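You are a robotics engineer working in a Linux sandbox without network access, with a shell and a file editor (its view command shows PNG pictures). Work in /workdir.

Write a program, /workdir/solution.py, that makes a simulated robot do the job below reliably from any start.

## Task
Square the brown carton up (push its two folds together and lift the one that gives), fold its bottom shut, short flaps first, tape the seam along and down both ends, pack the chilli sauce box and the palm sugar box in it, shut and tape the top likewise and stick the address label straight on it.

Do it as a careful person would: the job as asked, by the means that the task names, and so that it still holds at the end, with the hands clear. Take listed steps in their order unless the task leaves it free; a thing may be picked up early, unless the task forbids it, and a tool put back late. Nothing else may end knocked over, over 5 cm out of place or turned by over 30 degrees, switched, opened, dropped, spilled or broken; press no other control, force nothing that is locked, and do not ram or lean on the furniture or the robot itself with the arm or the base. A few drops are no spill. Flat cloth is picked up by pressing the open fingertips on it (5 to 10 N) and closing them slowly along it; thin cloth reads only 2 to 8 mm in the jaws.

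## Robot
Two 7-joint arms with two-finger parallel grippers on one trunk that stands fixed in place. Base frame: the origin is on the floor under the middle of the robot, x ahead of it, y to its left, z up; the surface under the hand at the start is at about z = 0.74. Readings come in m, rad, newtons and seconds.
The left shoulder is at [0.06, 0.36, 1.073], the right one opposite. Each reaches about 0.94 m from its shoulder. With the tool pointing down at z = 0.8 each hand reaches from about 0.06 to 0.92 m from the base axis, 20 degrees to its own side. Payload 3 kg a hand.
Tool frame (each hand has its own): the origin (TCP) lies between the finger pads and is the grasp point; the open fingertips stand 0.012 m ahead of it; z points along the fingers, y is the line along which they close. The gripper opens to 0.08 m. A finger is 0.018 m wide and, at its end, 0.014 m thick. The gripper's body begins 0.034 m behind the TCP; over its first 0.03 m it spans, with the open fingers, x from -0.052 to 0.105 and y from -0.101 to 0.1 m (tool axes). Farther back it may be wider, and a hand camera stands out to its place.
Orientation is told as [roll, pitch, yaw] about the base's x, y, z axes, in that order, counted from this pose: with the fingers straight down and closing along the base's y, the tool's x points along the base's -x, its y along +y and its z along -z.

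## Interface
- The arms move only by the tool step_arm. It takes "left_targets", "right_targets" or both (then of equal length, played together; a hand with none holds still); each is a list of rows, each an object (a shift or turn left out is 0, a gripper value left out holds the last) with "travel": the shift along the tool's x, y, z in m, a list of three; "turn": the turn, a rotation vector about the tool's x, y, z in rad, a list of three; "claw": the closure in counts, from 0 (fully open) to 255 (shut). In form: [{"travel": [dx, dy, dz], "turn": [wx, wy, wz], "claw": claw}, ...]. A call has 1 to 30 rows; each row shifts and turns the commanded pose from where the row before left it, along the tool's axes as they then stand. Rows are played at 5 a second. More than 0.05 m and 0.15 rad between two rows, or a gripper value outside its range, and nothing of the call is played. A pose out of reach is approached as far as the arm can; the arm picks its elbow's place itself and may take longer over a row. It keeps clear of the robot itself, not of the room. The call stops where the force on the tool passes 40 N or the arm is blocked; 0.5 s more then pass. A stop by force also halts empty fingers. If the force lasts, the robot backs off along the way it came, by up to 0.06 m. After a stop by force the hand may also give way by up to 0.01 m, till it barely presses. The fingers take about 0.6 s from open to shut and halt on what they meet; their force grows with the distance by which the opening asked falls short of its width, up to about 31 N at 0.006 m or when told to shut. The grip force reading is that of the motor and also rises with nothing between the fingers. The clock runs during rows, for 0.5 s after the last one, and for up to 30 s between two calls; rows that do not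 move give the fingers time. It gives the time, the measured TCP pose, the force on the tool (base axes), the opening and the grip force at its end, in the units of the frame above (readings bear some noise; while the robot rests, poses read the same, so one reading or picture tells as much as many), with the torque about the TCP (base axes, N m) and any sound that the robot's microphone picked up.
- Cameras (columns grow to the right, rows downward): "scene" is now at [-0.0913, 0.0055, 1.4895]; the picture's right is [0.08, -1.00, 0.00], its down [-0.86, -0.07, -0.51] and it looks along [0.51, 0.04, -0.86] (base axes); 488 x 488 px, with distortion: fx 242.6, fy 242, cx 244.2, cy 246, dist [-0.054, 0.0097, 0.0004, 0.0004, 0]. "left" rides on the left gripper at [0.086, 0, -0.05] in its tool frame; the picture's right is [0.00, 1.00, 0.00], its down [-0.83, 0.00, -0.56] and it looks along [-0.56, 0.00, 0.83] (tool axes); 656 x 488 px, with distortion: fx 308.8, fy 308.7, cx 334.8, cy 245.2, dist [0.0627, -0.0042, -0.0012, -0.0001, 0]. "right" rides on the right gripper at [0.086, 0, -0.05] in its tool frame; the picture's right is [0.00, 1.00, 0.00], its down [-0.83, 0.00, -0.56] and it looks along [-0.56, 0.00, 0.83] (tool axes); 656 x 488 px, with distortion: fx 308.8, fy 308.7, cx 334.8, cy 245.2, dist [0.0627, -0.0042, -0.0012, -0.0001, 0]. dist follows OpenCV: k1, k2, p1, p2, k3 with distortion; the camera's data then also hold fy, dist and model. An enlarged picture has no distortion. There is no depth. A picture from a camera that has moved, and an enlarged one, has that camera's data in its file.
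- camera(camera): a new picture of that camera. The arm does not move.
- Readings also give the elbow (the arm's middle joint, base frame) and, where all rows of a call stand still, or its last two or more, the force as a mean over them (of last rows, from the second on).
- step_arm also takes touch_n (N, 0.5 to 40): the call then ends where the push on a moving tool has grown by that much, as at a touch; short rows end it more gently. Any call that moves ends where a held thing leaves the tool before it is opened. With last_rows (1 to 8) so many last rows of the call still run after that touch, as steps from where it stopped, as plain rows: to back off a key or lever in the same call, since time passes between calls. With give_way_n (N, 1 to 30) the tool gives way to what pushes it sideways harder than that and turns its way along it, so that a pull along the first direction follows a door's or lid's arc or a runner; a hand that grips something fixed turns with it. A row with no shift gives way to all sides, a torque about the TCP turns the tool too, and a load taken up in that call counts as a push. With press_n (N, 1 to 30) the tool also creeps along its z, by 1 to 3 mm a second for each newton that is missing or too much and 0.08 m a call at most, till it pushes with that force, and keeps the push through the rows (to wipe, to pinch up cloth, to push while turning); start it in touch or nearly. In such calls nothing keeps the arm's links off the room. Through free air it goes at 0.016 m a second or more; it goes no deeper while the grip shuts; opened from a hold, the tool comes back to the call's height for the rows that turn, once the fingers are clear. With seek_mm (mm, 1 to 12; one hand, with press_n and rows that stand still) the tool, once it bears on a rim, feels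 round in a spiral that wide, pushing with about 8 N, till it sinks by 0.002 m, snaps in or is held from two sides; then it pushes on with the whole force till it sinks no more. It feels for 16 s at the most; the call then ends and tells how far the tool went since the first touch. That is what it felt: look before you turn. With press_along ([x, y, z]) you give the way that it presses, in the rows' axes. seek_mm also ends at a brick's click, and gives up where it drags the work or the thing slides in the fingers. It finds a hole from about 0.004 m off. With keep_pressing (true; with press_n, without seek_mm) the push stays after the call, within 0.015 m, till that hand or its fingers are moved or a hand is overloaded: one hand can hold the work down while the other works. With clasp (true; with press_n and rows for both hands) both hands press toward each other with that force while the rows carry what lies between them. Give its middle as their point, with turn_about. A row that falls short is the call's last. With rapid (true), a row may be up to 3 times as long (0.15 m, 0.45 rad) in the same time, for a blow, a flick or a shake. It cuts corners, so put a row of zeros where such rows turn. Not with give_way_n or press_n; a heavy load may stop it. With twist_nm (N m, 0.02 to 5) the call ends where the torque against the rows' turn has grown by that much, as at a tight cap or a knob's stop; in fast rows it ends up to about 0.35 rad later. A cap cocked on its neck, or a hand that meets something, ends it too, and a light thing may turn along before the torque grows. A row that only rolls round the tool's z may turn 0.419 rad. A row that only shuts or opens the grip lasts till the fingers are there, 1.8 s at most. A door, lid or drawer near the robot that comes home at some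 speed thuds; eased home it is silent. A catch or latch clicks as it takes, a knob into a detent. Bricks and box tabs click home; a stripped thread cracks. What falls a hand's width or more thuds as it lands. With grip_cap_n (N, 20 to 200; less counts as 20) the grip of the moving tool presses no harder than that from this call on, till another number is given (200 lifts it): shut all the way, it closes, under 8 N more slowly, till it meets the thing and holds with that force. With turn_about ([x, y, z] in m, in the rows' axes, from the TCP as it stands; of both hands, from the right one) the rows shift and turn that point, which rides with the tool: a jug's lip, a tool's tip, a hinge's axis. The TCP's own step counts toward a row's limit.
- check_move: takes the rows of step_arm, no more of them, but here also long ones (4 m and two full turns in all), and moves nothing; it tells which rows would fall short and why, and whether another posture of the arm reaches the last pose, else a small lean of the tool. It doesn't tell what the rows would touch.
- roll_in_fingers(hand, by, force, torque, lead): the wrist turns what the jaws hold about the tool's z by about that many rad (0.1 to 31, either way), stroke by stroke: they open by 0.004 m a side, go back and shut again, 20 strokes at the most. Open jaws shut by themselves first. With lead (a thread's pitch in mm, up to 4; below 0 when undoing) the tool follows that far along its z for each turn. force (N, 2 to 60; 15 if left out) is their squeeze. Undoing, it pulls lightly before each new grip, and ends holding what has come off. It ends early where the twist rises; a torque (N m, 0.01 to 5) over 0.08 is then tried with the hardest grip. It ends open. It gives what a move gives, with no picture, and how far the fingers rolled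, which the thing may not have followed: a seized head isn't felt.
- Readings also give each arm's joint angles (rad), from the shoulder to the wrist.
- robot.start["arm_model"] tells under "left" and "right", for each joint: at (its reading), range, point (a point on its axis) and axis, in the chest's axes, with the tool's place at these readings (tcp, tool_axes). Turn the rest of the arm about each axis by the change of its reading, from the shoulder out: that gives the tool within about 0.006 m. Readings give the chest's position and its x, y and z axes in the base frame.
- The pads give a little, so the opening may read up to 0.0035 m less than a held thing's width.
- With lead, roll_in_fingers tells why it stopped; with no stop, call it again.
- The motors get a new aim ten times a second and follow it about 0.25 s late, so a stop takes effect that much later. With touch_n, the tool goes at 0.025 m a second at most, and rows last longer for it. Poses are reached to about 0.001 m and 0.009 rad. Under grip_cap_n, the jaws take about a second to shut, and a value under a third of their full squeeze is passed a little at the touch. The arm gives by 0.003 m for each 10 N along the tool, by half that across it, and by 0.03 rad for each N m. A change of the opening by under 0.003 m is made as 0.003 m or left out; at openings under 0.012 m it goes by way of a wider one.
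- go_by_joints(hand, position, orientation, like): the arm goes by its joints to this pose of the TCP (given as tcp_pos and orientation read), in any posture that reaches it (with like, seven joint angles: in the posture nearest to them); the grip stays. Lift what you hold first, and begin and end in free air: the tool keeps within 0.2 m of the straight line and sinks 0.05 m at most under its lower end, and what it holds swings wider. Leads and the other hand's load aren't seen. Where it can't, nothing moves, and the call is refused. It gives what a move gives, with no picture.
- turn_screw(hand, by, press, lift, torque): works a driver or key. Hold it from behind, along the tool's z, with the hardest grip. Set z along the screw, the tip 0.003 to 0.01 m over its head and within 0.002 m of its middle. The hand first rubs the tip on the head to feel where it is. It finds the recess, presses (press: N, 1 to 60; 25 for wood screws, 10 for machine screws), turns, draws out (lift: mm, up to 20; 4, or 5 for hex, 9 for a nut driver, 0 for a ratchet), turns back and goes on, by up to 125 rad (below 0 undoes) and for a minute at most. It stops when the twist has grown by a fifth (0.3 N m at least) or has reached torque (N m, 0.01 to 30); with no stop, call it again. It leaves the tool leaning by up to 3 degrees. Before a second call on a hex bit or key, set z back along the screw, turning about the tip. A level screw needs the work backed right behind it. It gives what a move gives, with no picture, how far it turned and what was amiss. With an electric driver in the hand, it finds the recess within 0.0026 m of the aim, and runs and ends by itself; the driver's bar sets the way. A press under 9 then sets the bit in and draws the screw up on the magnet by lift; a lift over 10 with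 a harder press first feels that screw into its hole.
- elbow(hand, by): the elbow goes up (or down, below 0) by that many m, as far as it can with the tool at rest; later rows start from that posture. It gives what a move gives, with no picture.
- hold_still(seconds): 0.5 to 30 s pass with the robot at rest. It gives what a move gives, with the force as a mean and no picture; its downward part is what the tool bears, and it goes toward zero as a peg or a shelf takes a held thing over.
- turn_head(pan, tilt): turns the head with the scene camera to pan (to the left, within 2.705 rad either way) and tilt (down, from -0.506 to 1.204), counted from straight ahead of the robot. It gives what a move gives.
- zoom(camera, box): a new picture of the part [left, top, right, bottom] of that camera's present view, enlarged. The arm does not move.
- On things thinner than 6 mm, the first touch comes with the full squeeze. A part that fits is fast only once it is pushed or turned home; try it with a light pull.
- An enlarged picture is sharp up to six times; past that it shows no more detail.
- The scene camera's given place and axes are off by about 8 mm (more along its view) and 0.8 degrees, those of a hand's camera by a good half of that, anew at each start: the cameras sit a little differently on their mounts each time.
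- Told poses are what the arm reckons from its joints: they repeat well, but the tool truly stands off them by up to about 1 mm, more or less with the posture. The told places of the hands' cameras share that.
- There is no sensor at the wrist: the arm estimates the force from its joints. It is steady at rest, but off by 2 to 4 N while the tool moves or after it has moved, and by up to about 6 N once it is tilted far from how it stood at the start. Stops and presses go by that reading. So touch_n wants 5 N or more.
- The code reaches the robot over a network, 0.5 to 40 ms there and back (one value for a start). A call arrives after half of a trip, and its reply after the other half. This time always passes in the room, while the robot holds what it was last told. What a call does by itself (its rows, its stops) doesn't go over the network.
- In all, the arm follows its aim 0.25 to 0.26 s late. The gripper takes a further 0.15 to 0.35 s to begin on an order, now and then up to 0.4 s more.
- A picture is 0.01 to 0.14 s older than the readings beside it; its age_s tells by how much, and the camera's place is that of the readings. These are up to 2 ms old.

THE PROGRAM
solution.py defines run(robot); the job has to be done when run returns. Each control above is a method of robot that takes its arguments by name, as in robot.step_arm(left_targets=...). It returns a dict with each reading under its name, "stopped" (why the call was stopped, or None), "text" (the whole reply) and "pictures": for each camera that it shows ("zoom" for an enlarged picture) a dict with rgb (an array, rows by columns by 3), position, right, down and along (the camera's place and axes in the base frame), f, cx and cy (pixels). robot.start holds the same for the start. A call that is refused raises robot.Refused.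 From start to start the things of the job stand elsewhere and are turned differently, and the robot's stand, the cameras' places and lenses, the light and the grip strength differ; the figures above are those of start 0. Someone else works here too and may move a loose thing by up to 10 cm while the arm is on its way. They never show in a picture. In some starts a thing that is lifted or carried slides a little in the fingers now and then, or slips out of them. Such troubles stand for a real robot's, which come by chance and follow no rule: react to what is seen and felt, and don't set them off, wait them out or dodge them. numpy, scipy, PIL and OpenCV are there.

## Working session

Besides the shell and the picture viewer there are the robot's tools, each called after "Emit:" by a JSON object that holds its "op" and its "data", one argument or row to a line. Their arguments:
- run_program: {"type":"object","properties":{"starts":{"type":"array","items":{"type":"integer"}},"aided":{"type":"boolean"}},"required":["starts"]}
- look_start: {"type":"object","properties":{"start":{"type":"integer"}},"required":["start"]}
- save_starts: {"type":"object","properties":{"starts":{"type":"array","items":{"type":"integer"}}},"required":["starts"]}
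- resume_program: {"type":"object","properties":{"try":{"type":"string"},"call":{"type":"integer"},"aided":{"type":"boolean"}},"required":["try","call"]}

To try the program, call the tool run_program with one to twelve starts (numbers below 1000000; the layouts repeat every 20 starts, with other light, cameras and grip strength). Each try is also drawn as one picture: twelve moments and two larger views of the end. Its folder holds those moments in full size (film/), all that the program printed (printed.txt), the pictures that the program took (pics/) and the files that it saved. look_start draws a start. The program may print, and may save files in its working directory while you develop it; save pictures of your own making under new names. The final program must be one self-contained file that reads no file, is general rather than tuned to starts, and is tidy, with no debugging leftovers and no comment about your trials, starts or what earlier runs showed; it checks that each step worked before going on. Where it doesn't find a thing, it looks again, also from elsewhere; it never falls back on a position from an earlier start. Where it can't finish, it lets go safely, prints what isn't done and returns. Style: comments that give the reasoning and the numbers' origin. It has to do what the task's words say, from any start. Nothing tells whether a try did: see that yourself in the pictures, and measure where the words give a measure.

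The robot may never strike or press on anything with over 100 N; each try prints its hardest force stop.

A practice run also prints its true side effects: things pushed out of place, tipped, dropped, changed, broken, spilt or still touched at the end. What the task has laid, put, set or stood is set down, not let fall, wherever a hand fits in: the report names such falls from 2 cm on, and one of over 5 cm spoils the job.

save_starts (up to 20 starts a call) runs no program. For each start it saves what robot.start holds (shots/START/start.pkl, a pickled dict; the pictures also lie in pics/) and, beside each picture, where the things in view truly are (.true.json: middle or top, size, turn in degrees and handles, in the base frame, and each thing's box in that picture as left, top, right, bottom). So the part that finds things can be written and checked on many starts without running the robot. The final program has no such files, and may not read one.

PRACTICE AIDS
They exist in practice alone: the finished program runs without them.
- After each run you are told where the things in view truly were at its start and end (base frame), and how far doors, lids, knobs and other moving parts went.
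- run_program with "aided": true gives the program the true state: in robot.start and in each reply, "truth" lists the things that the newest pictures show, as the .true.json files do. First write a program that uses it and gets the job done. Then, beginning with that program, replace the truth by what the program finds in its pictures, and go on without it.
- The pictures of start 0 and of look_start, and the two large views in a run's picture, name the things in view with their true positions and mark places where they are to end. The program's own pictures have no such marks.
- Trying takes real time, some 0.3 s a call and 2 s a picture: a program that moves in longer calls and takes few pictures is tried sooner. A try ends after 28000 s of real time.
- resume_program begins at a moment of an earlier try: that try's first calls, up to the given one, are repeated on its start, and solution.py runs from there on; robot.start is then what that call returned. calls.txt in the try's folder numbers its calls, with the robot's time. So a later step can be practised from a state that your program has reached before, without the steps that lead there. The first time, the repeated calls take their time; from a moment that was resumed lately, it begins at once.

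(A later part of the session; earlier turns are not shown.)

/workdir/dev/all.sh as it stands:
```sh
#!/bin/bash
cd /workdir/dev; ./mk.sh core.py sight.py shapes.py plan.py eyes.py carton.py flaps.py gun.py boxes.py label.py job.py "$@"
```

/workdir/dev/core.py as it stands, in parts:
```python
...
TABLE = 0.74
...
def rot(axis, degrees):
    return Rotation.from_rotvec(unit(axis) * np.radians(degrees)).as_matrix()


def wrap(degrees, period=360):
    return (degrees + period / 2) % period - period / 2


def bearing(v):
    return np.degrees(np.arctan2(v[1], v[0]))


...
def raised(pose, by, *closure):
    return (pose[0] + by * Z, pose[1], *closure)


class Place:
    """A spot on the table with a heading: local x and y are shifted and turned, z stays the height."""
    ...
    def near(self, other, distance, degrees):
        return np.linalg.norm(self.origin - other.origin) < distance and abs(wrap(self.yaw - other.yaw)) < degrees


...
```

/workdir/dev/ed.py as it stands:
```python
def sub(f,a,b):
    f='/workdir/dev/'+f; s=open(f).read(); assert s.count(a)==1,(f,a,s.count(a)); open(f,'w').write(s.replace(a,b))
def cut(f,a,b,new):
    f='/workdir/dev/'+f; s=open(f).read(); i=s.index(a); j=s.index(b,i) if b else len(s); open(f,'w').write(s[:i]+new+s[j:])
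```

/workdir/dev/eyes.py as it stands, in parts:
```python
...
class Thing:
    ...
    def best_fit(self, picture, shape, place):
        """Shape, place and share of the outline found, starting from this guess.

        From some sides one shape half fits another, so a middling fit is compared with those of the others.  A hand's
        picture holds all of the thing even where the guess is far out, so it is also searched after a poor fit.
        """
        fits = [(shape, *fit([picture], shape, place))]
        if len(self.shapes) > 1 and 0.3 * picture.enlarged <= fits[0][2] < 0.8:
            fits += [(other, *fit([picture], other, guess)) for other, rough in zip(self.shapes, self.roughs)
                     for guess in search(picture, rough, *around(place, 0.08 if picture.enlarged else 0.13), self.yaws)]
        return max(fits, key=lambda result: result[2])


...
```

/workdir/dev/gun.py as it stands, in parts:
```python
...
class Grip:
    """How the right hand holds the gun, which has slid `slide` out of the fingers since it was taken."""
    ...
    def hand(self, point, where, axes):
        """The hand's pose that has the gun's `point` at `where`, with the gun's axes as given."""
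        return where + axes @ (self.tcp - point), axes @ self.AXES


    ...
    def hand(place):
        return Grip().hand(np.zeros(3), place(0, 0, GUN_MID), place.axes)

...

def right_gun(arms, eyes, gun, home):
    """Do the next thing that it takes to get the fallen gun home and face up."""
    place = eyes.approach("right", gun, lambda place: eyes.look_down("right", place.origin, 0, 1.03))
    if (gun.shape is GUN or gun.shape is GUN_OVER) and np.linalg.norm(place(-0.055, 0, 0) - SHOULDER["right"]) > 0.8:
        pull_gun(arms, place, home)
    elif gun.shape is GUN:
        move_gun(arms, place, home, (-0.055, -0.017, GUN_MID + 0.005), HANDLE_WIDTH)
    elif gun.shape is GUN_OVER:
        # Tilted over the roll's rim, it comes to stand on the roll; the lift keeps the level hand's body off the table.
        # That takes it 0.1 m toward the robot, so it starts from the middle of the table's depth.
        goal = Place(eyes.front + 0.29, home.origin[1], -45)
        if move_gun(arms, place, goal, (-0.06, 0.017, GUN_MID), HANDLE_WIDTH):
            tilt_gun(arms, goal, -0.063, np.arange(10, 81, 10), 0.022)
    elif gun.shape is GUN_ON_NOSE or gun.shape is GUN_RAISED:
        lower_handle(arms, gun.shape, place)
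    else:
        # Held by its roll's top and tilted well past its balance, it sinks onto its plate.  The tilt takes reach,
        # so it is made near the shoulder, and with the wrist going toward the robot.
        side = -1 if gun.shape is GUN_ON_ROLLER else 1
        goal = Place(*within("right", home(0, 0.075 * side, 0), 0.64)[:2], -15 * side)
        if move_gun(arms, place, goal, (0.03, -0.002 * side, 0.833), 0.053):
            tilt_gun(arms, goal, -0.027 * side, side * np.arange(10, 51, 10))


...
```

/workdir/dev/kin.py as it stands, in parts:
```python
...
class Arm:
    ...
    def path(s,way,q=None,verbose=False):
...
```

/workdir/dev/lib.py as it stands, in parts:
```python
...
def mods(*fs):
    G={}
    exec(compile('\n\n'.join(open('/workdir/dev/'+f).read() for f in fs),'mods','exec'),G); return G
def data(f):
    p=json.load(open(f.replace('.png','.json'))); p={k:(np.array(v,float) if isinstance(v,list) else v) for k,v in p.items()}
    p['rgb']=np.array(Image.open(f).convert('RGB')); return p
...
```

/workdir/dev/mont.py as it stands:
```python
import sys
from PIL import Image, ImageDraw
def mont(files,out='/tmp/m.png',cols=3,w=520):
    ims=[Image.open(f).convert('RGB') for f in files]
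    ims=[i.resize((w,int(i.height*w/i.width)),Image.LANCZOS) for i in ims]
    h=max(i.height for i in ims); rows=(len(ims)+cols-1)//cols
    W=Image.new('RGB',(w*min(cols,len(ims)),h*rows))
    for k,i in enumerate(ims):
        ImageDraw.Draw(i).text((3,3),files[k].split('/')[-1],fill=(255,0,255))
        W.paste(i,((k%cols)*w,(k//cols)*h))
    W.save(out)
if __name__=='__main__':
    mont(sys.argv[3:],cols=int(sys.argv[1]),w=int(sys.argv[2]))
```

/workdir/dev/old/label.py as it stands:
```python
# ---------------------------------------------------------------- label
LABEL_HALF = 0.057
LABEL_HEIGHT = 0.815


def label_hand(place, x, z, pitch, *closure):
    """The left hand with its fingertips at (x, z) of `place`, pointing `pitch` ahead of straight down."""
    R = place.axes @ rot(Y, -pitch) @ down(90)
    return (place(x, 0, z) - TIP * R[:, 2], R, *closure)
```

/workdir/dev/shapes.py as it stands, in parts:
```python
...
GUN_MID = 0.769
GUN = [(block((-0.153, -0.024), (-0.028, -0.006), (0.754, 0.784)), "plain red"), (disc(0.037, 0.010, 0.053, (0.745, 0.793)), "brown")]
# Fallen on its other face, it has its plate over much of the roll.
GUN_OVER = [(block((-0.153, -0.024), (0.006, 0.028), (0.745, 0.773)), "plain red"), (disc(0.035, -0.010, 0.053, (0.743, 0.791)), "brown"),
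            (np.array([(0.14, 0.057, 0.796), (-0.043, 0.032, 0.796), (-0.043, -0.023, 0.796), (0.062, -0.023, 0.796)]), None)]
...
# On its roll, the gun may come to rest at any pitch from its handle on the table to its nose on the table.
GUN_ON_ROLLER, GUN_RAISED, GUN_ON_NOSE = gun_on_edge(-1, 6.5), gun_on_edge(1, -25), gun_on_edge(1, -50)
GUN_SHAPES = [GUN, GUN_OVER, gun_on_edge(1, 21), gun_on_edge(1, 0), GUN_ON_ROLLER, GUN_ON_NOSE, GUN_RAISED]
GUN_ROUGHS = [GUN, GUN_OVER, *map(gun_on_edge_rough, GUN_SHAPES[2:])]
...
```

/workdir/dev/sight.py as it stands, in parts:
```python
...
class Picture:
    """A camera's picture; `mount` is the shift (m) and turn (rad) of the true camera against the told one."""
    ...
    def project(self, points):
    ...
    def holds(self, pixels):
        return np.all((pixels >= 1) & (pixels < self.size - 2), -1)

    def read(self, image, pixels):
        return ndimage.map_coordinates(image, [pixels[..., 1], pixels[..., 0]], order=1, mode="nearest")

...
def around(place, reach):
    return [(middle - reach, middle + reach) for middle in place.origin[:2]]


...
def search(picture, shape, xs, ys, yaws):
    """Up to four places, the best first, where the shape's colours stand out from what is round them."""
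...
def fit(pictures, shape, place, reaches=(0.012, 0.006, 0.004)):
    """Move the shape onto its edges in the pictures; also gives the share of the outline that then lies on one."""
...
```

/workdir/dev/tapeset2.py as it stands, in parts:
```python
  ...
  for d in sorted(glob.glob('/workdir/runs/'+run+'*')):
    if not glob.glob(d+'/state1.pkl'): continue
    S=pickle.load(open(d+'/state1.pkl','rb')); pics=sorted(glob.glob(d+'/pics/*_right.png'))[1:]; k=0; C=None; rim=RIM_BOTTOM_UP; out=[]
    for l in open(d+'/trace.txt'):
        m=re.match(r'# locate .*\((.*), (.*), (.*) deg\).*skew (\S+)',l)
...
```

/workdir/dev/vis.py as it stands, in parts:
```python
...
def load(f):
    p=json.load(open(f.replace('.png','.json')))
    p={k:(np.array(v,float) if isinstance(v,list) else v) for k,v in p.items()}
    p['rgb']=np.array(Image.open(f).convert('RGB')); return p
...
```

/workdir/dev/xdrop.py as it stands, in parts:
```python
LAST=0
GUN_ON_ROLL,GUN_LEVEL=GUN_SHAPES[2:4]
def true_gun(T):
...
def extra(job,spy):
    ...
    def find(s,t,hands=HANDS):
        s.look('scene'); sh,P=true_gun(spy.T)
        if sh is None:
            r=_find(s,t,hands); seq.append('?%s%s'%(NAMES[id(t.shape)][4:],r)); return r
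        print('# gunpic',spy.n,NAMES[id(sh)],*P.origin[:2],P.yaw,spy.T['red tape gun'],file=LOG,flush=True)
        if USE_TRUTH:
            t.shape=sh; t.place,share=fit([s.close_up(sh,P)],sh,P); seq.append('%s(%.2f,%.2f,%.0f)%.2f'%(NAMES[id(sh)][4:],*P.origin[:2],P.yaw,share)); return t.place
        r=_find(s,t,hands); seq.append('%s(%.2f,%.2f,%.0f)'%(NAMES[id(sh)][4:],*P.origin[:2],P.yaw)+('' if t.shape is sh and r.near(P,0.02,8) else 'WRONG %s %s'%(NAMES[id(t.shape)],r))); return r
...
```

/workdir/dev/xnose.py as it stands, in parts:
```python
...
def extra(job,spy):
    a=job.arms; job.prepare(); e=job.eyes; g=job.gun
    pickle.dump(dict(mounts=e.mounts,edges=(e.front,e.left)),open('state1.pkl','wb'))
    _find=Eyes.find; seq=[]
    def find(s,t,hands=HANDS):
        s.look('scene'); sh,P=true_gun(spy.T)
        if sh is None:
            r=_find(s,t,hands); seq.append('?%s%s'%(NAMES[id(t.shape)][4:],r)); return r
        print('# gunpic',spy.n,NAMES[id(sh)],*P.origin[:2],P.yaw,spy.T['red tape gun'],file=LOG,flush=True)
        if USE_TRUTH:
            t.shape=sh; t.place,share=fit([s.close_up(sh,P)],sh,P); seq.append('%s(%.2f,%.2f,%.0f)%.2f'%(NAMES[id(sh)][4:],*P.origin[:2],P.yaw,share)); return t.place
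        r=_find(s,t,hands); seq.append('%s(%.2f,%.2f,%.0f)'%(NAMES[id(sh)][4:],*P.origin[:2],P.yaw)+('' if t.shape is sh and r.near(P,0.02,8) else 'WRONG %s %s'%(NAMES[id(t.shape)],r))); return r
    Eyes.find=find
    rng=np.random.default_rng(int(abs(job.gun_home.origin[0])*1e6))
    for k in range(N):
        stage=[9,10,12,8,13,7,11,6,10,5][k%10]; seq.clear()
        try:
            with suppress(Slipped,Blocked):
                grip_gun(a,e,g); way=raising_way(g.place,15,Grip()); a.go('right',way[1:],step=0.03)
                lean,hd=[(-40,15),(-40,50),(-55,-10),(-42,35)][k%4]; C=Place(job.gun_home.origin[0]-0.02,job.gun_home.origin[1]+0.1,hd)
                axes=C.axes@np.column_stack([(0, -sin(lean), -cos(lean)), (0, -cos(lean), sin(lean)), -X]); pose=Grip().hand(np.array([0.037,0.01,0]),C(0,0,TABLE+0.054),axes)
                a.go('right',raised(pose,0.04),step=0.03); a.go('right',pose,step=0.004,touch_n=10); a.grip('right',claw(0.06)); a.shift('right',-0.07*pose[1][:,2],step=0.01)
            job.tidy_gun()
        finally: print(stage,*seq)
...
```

View /tmp/m.png

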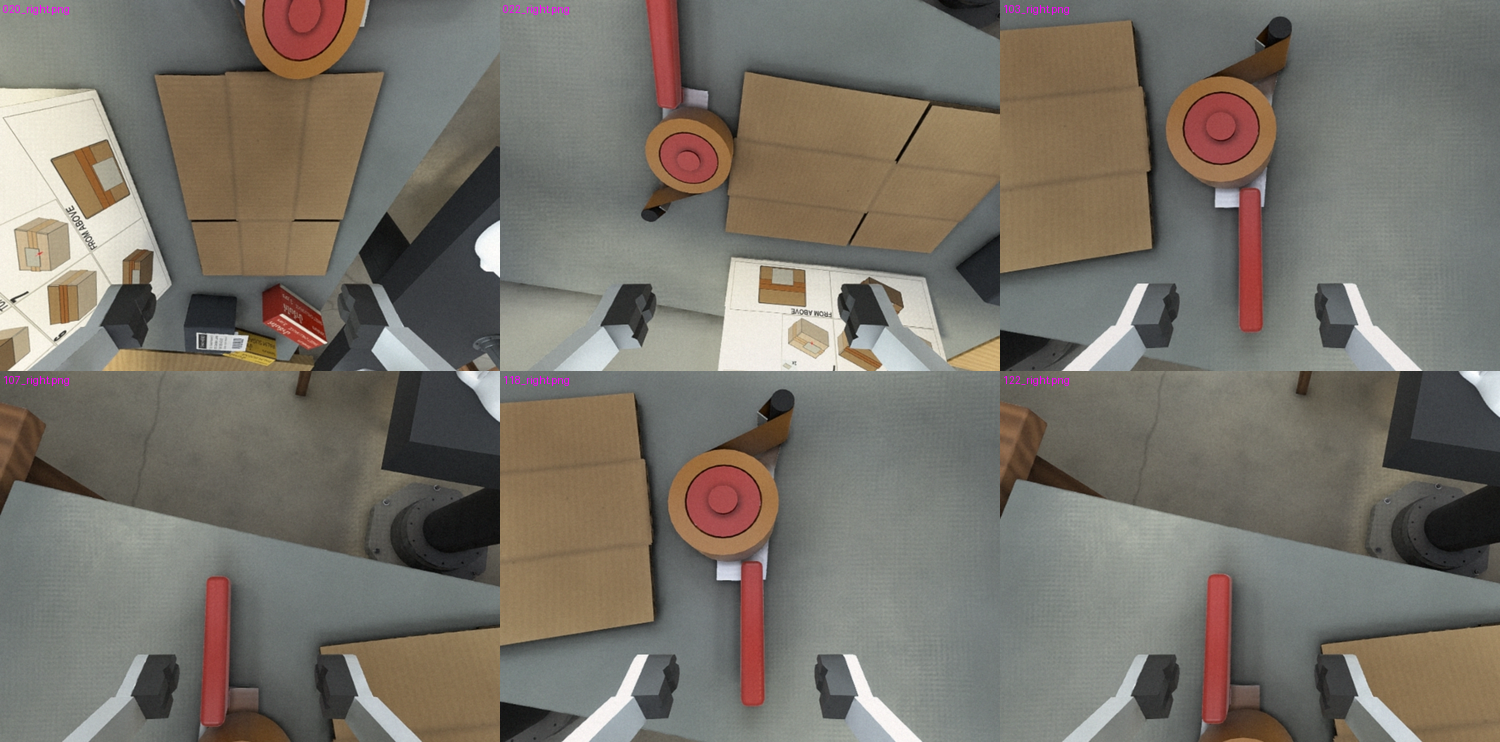

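```bash
cd /workdir/dev && python3 - <<'E'
from ed import *
sub('eyes.py','''                     for guess in search(picture, rough, *around(place, 0.08 if picture.enlarged else 0.13), self.yaws)]''',
'''                     for guess in search(picture, rough, *around(place, 0.08 if picture.enlarged else 0.13), self.yaws)
                     if all(picture.holds(picture.project(guess(corners.mean(0)))) for corners, _ in rough)]''')
E
cat > gripfit.py <<'E'
import sys; sys.path.insert(0,'/workdir/dev')
from lib import *
G=mods('core.py','sight.py','shapes.py','plan.py','eyes.py','carton.py','flaps.py','gun.py'); globals().update({k:v for k,v in G.items() if k[0]!='_'})
np.set_printoptions(precision=2,suppress=True,linewidth=200)
p0,R0=raised(Grip().hand(np.zeros(3),GUN_MID*Z,np.eye(3)),0.14); C0=p0+R0@(0.086,0,-0.05); A0=R0@(-0.56,0,0.83)
def one(f):
    p=Picture(data(f),np.zeros(6)); yaw=bearing(p.axes[:,0])-bearing(R0@Y); P=Place(*(p.position-rot(Z,yaw)@C0)[:2],wrap(yaw))
    Q,s=fit([p],GUN,P); alt=[(0,0)]
    for i,(sh,r) in enumerate(zip(GUN_SHAPES,GUN_ROUGHS)):
        for g in search(p,r,*around(P,0.13),range(-180,180,6)):
            if all(p.holds(p.project(g(c.mean(0)))) for c,_ in r):
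                q,t=fit([p],sh,g)
                if not(i==0 and q.near(Q,0.01,5)): alt.append((t,i))
    return f[14:],round(s,2),round(max(alt)[0],2),max(alt)[1]
if __name__=='__main__':
    fs=[]
    for run in sorted(glob.glob('/workdir/runs/12[89]_*')+glob.glob('/workdir/runs/13[23]_*')):
        L=[f for f in sorted(glob.glob(run+'/pics/*_right.png')) for j in [json.load(open(f[:-3]+'json'))] if abs(j['along'][2]-A0[2])<0.01 and abs(j['position'][2]-C0[2])<0.005]
        fs+=L[:1]+L[2:3]
    from multiprocessing import Pool
    R=Pool(3).map(one,fs); print(len(R),np.percentile([r[1] for r in R],[0,5,25,50,100]),np.percentile([r[2] for r in R],[50,95,100]))
    for r in sorted(R,key=lambda r:r[1]-r[2])[:10]: print(*r)
E
time python3 gripfit.py
```

```text
72 [0.69 0.72 0.75 0.85 0.93] [0.55 0.71 0.74]
132_start1110/pics/314_right.png 0.69 0.71 1
128_start903/pics/217_right.png 0.73 0.74 1
128_start909/pics/209_right.png 0.74 0.74 1
132_start1118/pics/190_right.png 0.79 0.73 1
129_start1002/pics/474_right.png 0.82 0.7 1
132_start1118/pics/424_right.png 0.84 0.72 1
132_start1109/pics/229_right.png 0.69 0.55 1
132_start1110/pics/208_right.png 0.71 0.56 1
128_start912/pics/477_right.png 0.71 0.55 1
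128_start903/pics/482_right.png 0.73 0.57 1
real	1m56.143s
user	3m40.664s
sys	0m0.672s
```

```bash
cd /workdir/dev && cat > dropfit.py <<'E'
import sys,os; sys.path.insert(0,'/workdir/dev')
from lib import *
G=mods('core.py','sight.py','shapes.py','plan.py','eyes.py'); globals().update({k:v for k,v in G.items() if k[0]!='_'})
np.set_printoptions(precision=2,suppress=True,linewidth=200)
N=['GUN','GUN_OVER','GUN_ON_ROLL','GUN_LEVEL','GUN_ON_ROLLER','GUN_ON_NOSE','GUN_RAISED']
def one(a):
    f,name,P,mount=a; p=Picture(data(f),mount); P=Place(*P); S=np.zeros(7)
    for i,(sh,r) in enumerate(zip(GUN_SHAPES,GUN_ROUGHS)):
        for g in search(p,r,*around(P,0.13),range(-180,180,6)):
            if all(p.holds(p.project(g(c.mean(0)))) for c,_ in r): S[i]=max(S[i],fit([p],sh,g)[1])
    i=N.index(name); S[i]=max(S[i],fit([p],GUN_SHAPES[i],P)[1])
    return f[14:],i,S
if __name__=='__main__':
    jobs=[]
    for run in sorted(glob.glob('/workdir/runs/1[1-3]?_*')):
        if not os.path.exists(run+'/state1.pkl') or not os.path.exists(run+'/trace.txt'): continue
        m=pickle.load(open(run+'/state1.pkl','rb'))['mounts']['right']; pics=sorted(glob.glob(run+'/pics/*_right.png'),key=lambda f:int(f.split('/')[-1].split('_')[0]))[1:]; k=0; T=None
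        L=open(run+'/trace.txt').read().splitlines()
        if sum(1 for l in L if l.split()[1]=='camera' and l.endswith('right'))!=len(pics): continue
        for l in L:
            w=l.split()
            if l.startswith('# gunpic'): T=(w[3],[float(v) for v in w[4:7]])
            elif w[1]=='camera' and w[-1]=='right':
                if T and 'right_gun' in l: jobs.append((pics[k],*T,m))
                T=None; k+=1
    from multiprocessing import Pool
    jobs=[j for n in N for j in [j for j in jobs if j[1]==n][-16:]]
    R=Pool(3).map(one,jobs)
    for i,n in enumerate(N):
        A=np.array([r[2] for r in R if r[1]==i])
        if len(A): print(n,len(A),'true min/med',A[:,i].min().round(2),np.median(A[:,i]).round(2),'least margins',(A[:,i:i+1]-A).min(0))
    for r in R:
        if r[2].argmax()!=r[1]: print(*r)
E
time python3 dropfit.py
```

```text
real	0m0.750s
user	0m0.607s
sys	0m0.111s
```

```bash
cd /workdir && grep -l gunpic runs/*/trace.txt | tr '\n' ' '; r=runs/133_start1106; grep -c "camera.*right$" $r/trace.txt; ls $r/pics/*_right.png | wc -l; grep -A6 gunpic $r/trace.txt | cut -c1-120 | head -12; ls $r
```

```text
runs/091_start0/trace.txt runs/091_start10/trace.txt runs/091_start19/trace.txt runs/091_start6/trace.txt runs/092_start0/trace.txt runs/092_start10/trace.txt runs/092_start6/trace.txt runs/093_start0/trace.txt runs/093_start10/trace.txt runs/093_start19/trace.txt runs/093_start6/trace.txt runs/094_start0/trace.txt runs/094_start10/trace.txt runs/094_start19/trace.txt runs/094_start6/trace.txt runs/124_start800/trace.txt runs/124_start802/trace.txt runs/124_start804/trace.txt runs/124_start816/trace.txt runs/125_start800/trace.txt runs/125_start802/trace.txt runs/125_start804/trace.txt runs/125_start816/trace.txt runs/126_start800/trace.txt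 runs/126_start804/trace.txt runs/126_start810/trace.txt runs/126_start816/trace.txt runs/127_start800/trace.txt runs/127_start802/trace.txt runs/127_start804/trace.txt runs/127_start816/trace.txt runs/133_start1106/trace.txt runs/133_start1119/trace.txt 16
17
# gunpic 130 GUN 0.66 -0.575 -32.0 {'name': 'red tape gun', 'centre': [0.66, -0.575, 0.769], 'size': [0.307, 0.125, 0.05
131 zoom find guesses:739 scene
132 camera guesses pictures:731 scene
133 zoom find guesses:745 scene
# find gun (0.6634, -0.5735, -31.6 deg) err 2.1 3.1 0.4 0.22
134 194 step approach look_down:722 r[ 0.545 -0.574  1.029] F[ 2. -1. -1.] w0.0799 q[-0.4 -0.  -0.   2.2 -0.   1.  -0.4]
135 camera approach look_down:723 right
--
# gunpic 163 GUN_ON_NOSE 0.752 -0.485 141.0 {'name': 'red tape gun', 'centre': [0.752, -0.485, 0.827], 'size': [0.307, 0
164 zoom find guesses:739 scene
165 camera guesses pictures:731 scene
166 zoom find guesses:745 scene
calls.txt
film
film.png
pics
printed.txt
solution.py
state0.pkl
state1.pkl
trace.txt
truth.pkl
```

```bash
cd /workdir/dev && sed -i "s/if T and 'right_gun' in l/if T and 'approach look_down' in l/; s#runs/1\[1-3\]?_\*#runs/*_start*#" dropfit.py && time python3 dropfit.py
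```

```text
GUN 16 true min/med 0.75 0.86 least margins [0.   0.24 0.3  0.4  0.35 0.21 0.36]
GUN_OVER 16 true min/med 0.67 0.75 least margins [0.36 0.   0.38 0.44 0.19 0.39 0.4 ]
GUN_ON_ROLL 16 true min/med 0.72 0.86 least margins [0.35 0.35 0.   0.15 0.13 0.32 0.22]
GUN_ON_NOSE 1 true min/med 0.9 0.9 least margins [0.57 0.6  0.48 0.67 0.56 0.   0.39]
real	1m25.584s
user	2m34.406s
sys	0m0.477s
```

```bash
cd /workdir/dev && python3 - <<'E'
from ed import *
sub('eyes.py','''        return max(fits, key=lambda result: result[2])
''','''        return max(fits, key=lambda result: result[2] + 0.1 * (result[0] is self.shapes[0]))  # the first shape is the likeliest
''')
sub('xnose.py','[(-40,15),(-40,50),(-55,-10),(-42,35)]','[(-37,15),(-38,50),(-36,-10),(-37,65)]')
sub('xnose.py',"C(0,0,TABLE+0.054)","C(0,0,TABLE+0.056)")
E
./all.sh wrap.py xnose.py
```

```text
1890 /workdir/solution.py
```

Emit:
{"op": "run_program", "data": {
  "starts": [1119,1102,1100],
  "aided": true
}}

```text
start 1119: the program ran to its end; ended at 251 s after 192 calls; force stops 0; side effects: none; picture: runs/134_start1119/film.png
truly, at the start (base frame, m): brown carton middle [0.515, -0.264, 0.742], turned -78.0 degrees; chilli sauce box middle [0.398, -0.048, 0.775], turned -36.0 degrees; brown carton inside top [0.471, -0.273, 0.828], turned -78.0 degrees; palm sugar box middle [0.468, 0.145, 0.765], turned -18.0 degrees; address label middle [0.556, 0.016, 0.815], turned -86.0 degrees; label feeder middle [0.582, 0.018, 0.777], turned -86.0 degrees; brown carton back bottom flap middle [0.457, -0.449, 0.752], turned to 0.0 degrees (shut 90.0, open 0.0); brown carton front bottom flap middle [0.423, -0.283, 0.742], turned to 0.0 degrees (shut 90.0, open 0.0); brown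 carton back wall middle [0.549, -0.43, 0.752], turned to 178.0 degrees (shut 90.0, open 0.0); brown carton left bottom flap middle [0.42, -0.248, 0.749], turned to 0.0 degrees (shut 90.0, open 0.0); brown carton left wall middle [0.508, -0.229, 0.749], turned to 2.0 degrees (shut 90.0, open 0.0); brown carton back top flap middle [0.641, -0.411, 0.752], turned to 0.0 degrees (shut 90.0, open 0.0); red tape gun middle [0.522, -0.624, 0.769], turned 13.0 degrees; brown carton left top flap middle [0.596, -0.211, 0.749], turned to 0.0 degrees (shut 90.0, open 0.0); brown carton front top flap middle [0.607, -0.245, 0.742], turned to 0.0 degrees (shut 90.0, open 0.0)
truly, at the end (base frame, m): brown carton middle [0.452, -0.24, 0.746], turned -69.0 degrees; chilli sauce box middle [0.612, 0.169, 0.775], turned -30.0 degrees; brown carton inside top [0.412, -0.259, 0.833], turned -69.0 degrees; palm sugar box middle [0.468, 0.145, 0.765], turned -18.0 degrees; address label middle [0.556, 0.016, 0.815], turned -86.0 degrees; red tape gun middle [0.508, -0.534, 0.834], turned 108.0 degrees; brown carton back bottom flap middle [0.424, -0.432, 0.75], turned to 0.0 degrees (shut 90.0, open 0.0); brown carton back wall middle [0.512, -0.4, 0.75], turned to 178.0 degrees (shut 90.0, open 0.0); jar lid middle [0.565, 0.47, 0.755], turned -90.0 degrees; brown carton back top flap middle [0.6, -0.367, 0.75], turned to 0.0 degrees (shut 90.0, open 0.0)
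truly, parts that move: brown carton back bottom flap turns from 90 (shut) to 0 (open) degrees: 0 at the start, 0 to 0 on the way, 0 at the end; brown carton front bottom flap turns from 90 (shut) to 0 (open) degrees: 0 at the start, 0 to 0.1 on the way, 0.1 at the end; brown carton back wall turns from 90 (shut) to 0 (open) degrees: 178 at the start, 178 to 178 on the way, 178 at the end; brown carton left bottom flap turns from 90 (shut) to 0 (open) degrees: 0 at the start, 0 to 0.2 on the way, 0.2 at the end; brown carton left wall turns from 90 (shut) to 0 (open) degrees: 2 at the start, 2 to 2 on the way, 2 at the end; brown carton back top flap turns from 90 (shut) to 0 (open) degrees: 0 at the start, 0 to 0 on the way, 0 at the end; brown carton left top flap turns from 90 (shut) to 0 (open) degrees: 0 at the start, 0 to 0 on the way, 0 at the end; brown carton front top flap turns from 90 (shut) to 0 (open) degrees: 0 at the start, 0 to 0 on the way, 0 at the end
9 ON_NOSE(0.51,-0.53,108)WRONG GUN_RAISED (0.5306, -0.5328, 132.7 deg) ON_NOSE(0.51,-0.53,108)WRONG GUN_RAISED (0.5256, -0.5468, 117.1 deg) ON_NOSE(0.51,-0.53,108)WRONG GUN_RAISED (0.5254, -0.5468, 117.1 deg) ON_NOSE(0.51,-0.53,108)WRONG GUN_RAISED (0.5258, -0.5470, 117.1 deg) ON_NOSE(0.51,-0.53,108)WRONG GUN_RAISED (0.5320, -0.5330, 132.5 deg)
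TROUBLE call 189 the tape gun is not where the head sees it [('extra', 1886), ('tidy_gun', 1694), ('right_gun', 1288), ('w', 1815), ('approach', 792)]

start 1102: the program ran to its end; ended at 532 s after 325 calls; force stops 0; side effects: none; picture: runs/134_start1102/film.png
truly, at the start (base frame, m): brown carton middle [0.577, -0.103, 0.742], turned -88.0 degrees; chilli sauce box middle [0.614, 0.184, 0.775], turned -94.0 degrees; brown carton inside top [0.533, -0.105, 0.828], turned -88.0 degrees; palm sugar box middle [0.522, 0.249, 0.765], turned -85.0 degrees; address label middle [0.79, 0.13, 0.815], turned -110.0 degrees; brown carton back wall middle [0.583, -0.273, 0.752], turned to 178.0 degrees (shut 90.0, open 0.0); brown carton back bottom flap middle [0.489, -0.276, 0.752], turned to 0.0 degrees (shut 90.0, open 0.0); brown carton front bottom flap middle [0.484, -0.107, 0.742], turned to 0.0 degrees (shut 90.0, open 0.0); brown carton left wall middle [0.576, -0.068, 0.749], turned to 2.0 degrees (shut 90.0, open 0.0); brown carton back top flap middle [0.677, -0.27, 0.752], turned to 0.0 degrees (shut 90.0, open 0.0); brown carton left bottom flap middle [0.486, -0.071, 0.749], turned to 0.0 degrees (shut 90.0, open 0.0); brown carton front top flap middle [0.671, -0.1, 0.742], turned to 0.0 degrees (shut 90.0, open 0.0); brown carton left top flap middle [0.666, -0.065, 0.749], turned to 0.0 degrees (shut 90.0, open 0.0); label feeder middle [0.815, 0.121, 0.777], turned -110.0 degrees
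truly, at the end (base frame, m): chilli sauce box middle [0.692, 0.276, 0.775], turned -60.0 degrees; brown carton inside top [0.549, -0.094, 0.828], turned -74.0 degrees; palm sugar box middle [0.543, 0.336, 0.765], turned -90.0 degrees; address label middle [0.79, 0.13, 0.815], turned -110.0 degrees; red tape gun middle [0.678, -0.52, 0.769], turned 11.0 degrees
truly, parts that move: brown carton back wall turns from 90 (shut) to 0 (open) degrees: 178 at the start, 178 to 178 on the way, 178 at the end; brown carton back bottom flap turns from 90 (shut) to 0 (open) degrees: 0 at the start, 0 to 0.4 on the way, 0.4 at the end; brown carton front bottom flap turns from 90 (shut) to 0 (open) degrees: 0 at the start, 0 to 0.1 on the way, 0 at the end; brown carton left wall turns from 90 (shut) to 0 (open) degrees: 2 at the start, 2 to 2 on the way, 2 at the end; brown carton back top flap turns from 90 (shut) to 0 (open) degrees: 0 at the start, 0 to 0 on the way, 0 at the end; brown carton left bottom flap turns from 90 (shut) to 0 (open) degrees: 0 at the start, 0 to 0.3 on the way, 0.3 at the end; brown carton front top flap turns from 90 (shut) to 0 (open) degrees: 0 at the start, 0 to 0.1 on the way, 0.1 at the end; brown carton left top flap turns from 90 (shut) to 0 (open) degrees: 0 at the start, 0 to 0 on the way, 0 at the end
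SPY 49 make_room park_box:1453 stopped in row 4 (left hand): the held thing left the tool; the commanded pose is now the measured one []
9 ON_ROLL(0.69,-0.53,104) (0.63,-0.53,-30) (0.68,-0.52,11)
10 ON_ROLL(0.75,-0.49,139) (0.63,-0.52,-34) (0.68,-0.52,11)
12 ON_ROLL(0.59,-0.52,63) (0.64,-0.51,-34) (0.68,-0.52,11)
8 ?ON_ROLL(0.7690, -0.4615, 159.0 deg) (0.64,-0.53,-34) (0.68,-0.52,11)
done t=530 calls 325 real 812

start 1100: the program ran to its end; ended at 523 s after 325 calls; force stops 0; side effects: none; picture: runs/134_start1100/film.png
truly, at the start (base frame, m): brown carton middle [0.43, -0.038, 0.742], turned -68.0 degrees; chilli sauce box middle [0.462, 0.19, 0.775], turned 8.0 degrees; brown carton inside top [0.388, -0.054, 0.828], turned -68.0 degrees; palm sugar box middle [0.472, 0.337, 0.765], turned -175.0 degrees; address label middle [0.647, 0.199, 0.815], turned -116.0 degrees; label feeder middle [0.67, 0.187, 0.777], turned -116.0 degrees; brown carton left wall middle [0.417, -0.005, 0.749], turned to 2.0 degrees (shut 90.0, open 0.0); brown carton left bottom flap middle [0.333, -0.039, 0.749], turned to 0.0 degrees (shut 90.0, open 0.0); brown carton front bottom flap middle [0.343, -0.073, 0.742], turned to 0.0 degrees (shut 90.0, open 0.0); brown carton left top flap middle [0.5, 0.029, 0.749], turned to 0.0 degrees (shut 90.0, open 0.0); brown carton front top flap middle [0.517, -0.002, 0.742], turned to 0.0 degrees (shut 90.0, open 0.0); brown carton back wall middle [0.493, -0.195, 0.752], turned to 178.0 degrees (shut 90.0, open 0.0); brown carton back bottom flap middle [0.407, -0.23, 0.752], turned to 0.0 degrees (shut 90.0, open 0.0); brown carton back top flap middle [0.58, -0.16, 0.752], turned to 0.0 degrees (shut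 90.0, open 0.0); jar lid middle [0.565, 0.67, 0.755], turned -90.0 degrees
truly, at the end (base frame, m): brown carton middle [0.441, 0.007, 0.742], turned -80.0 degrees; chilli sauce box middle [0.641, 0.373, 0.775], turned -30.0 degrees; brown carton inside top [0.397, -0.001, 0.828], turned -80.0 degrees; palm sugar box middle [0.472, 0.337, 0.765], turned -175.0 degrees; address label middle [0.647, 0.199, 0.815], turned -116.0 degrees; red tape gun middle [0.591, -0.508, 0.769], turned 15.0 degrees; label feeder middle [0.67, 0.187, 0.777], turned -116.0 degrees
truly, parts that move: brown carton left wall turns from 90 (shut) to 0 (open) degrees: 2 at the start, 2 to 2 on the way, 2 at the end; brown carton left bottom flap turns from 90 (shut) to 0 (open) degrees: 0 at the start, 0 to 0.2 on the way, 0.2 at the end; brown carton front bottom flap turns from 90 (shut) to 0 (open) degrees: 0 at the start, 0 to 0.1 on the way, 0.1 at the end; brown carton left top flap turns from 90 (shut) to 0 (open) degrees: 0 at the start, 0 to 0 on the way, 0 at the end; brown carton front top flap turns from 90 (shut) to 0 (open) degrees: 0 at the start, 0 to 0 on the way, 0 at the end; brown carton back wall turns from 90 (shut) to 0 (open) degrees: 178 at the start, 178 to 178 on the way, 178 at the end; brown carton back bottom flap turns from 90 (shut) to 0 (open) degrees: 0 at the start, 0 to 0.2 on the way, 0.2 at the end; brown carton back top flap turns from 90 (shut) to 0 (open) degrees: 0 at the start, -1 to 0 on the way, -0.7 at the end
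9 ON_ROLL(0.56,-0.52,93) (0.55,-0.52,-31) (0.59,-0.51,16)
10 ON_NOSE(0.55,-0.40,139)WRONG GUN_RAISED (0.5654, -0.4022, 141.6 deg) ON_NOSE(0.55,-0.40,139)WRONG GUN_ON_NOSE (0.5252, -0.3756, 139.1 deg) ON_ROLL(0.64,-0.47,139) (0.54,-0.52,-33) (0.57,-0.52,16)
12 ON_NOSE(0.57,-0.42,82) ON_ROLL(0.55,-0.53,81) (0.54,-0.53,-32) (0.59,-0.51,15)
8 ON_NOSE(0.58,-0.41,156)WRONG GUN_RAISED (0.5509, -0.4045, 156.4 deg) ON_ROLL(0.68,-0.46,156) (0.54,-0.53,-32) (0.59,-0.51,15)
done t=520 calls 325 real 793
```

```bash
cd /workdir/dev && ./all.sh && cp ../solution.py old/final_d.py && cat > verify.py <<'E'
import sys,glob,json,os,subprocess
key=lambda f:int(os.path.basename(f).split('_')[0])
what=sys.argv[2]; fs=[]
for run in sorted(glob.glob('/workdir/runs/%s_*'%sys.argv[1])):
    P=lambda c:sorted(glob.glob(run+'/pics/*_%s.png'%c),key=key); A=lambda f:json.load(open(f[:-3]+'json'))['along']
    ends=[f for f in P('right') if A(f)[1]>0.55 and key(f)>100]; tidy=[f for f in P('right') if abs(A(f)[2]+0.83)<0.01 and key(f)>100]
    print(run[-4:],'strips',len(ends),'tidy looks',len(tidy),'left pics',len(P('left')),end='; ')
    fs+={'end':P('zoom')[-2:-1],'packed':P('left')[-2:-1],'both':P('zoom')[-2:-1]+P('left')[-2:-1],'tape':ends[-1:]}[what]
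subprocess.run(['python3','/workdir/dev/mont.py','6','260',*fs])
E
rm -f /tmp/m.png; python3 verify.py 132 both
```

```text
1766 /workdir/solution.py
1100 strips 4 tidy looks 1 left pics 12; 1101 strips 4 tidy looks 0 left pics 12; 1102 strips 7 tidy looks 3 left pics 14; 1103 strips 4 tidy looks 1 left pics 17; 1106 strips 1 tidy looks 6 left pics 8; 1107 strips 4 tidy looks 0 left pics 14; 1109 strips 5 tidy looks 5 left pics 16; 1110 strips 5 tidy looks 1 left pics 14; 1112 strips 4 tidy looks 0 left pics 14; 1115 strips 4 tidy looks 0 left pics 14; 1117 strips 5 tidy looks 1 left pics 15; 1118 strips 4 tidy looks 0 left pics 12; 
```

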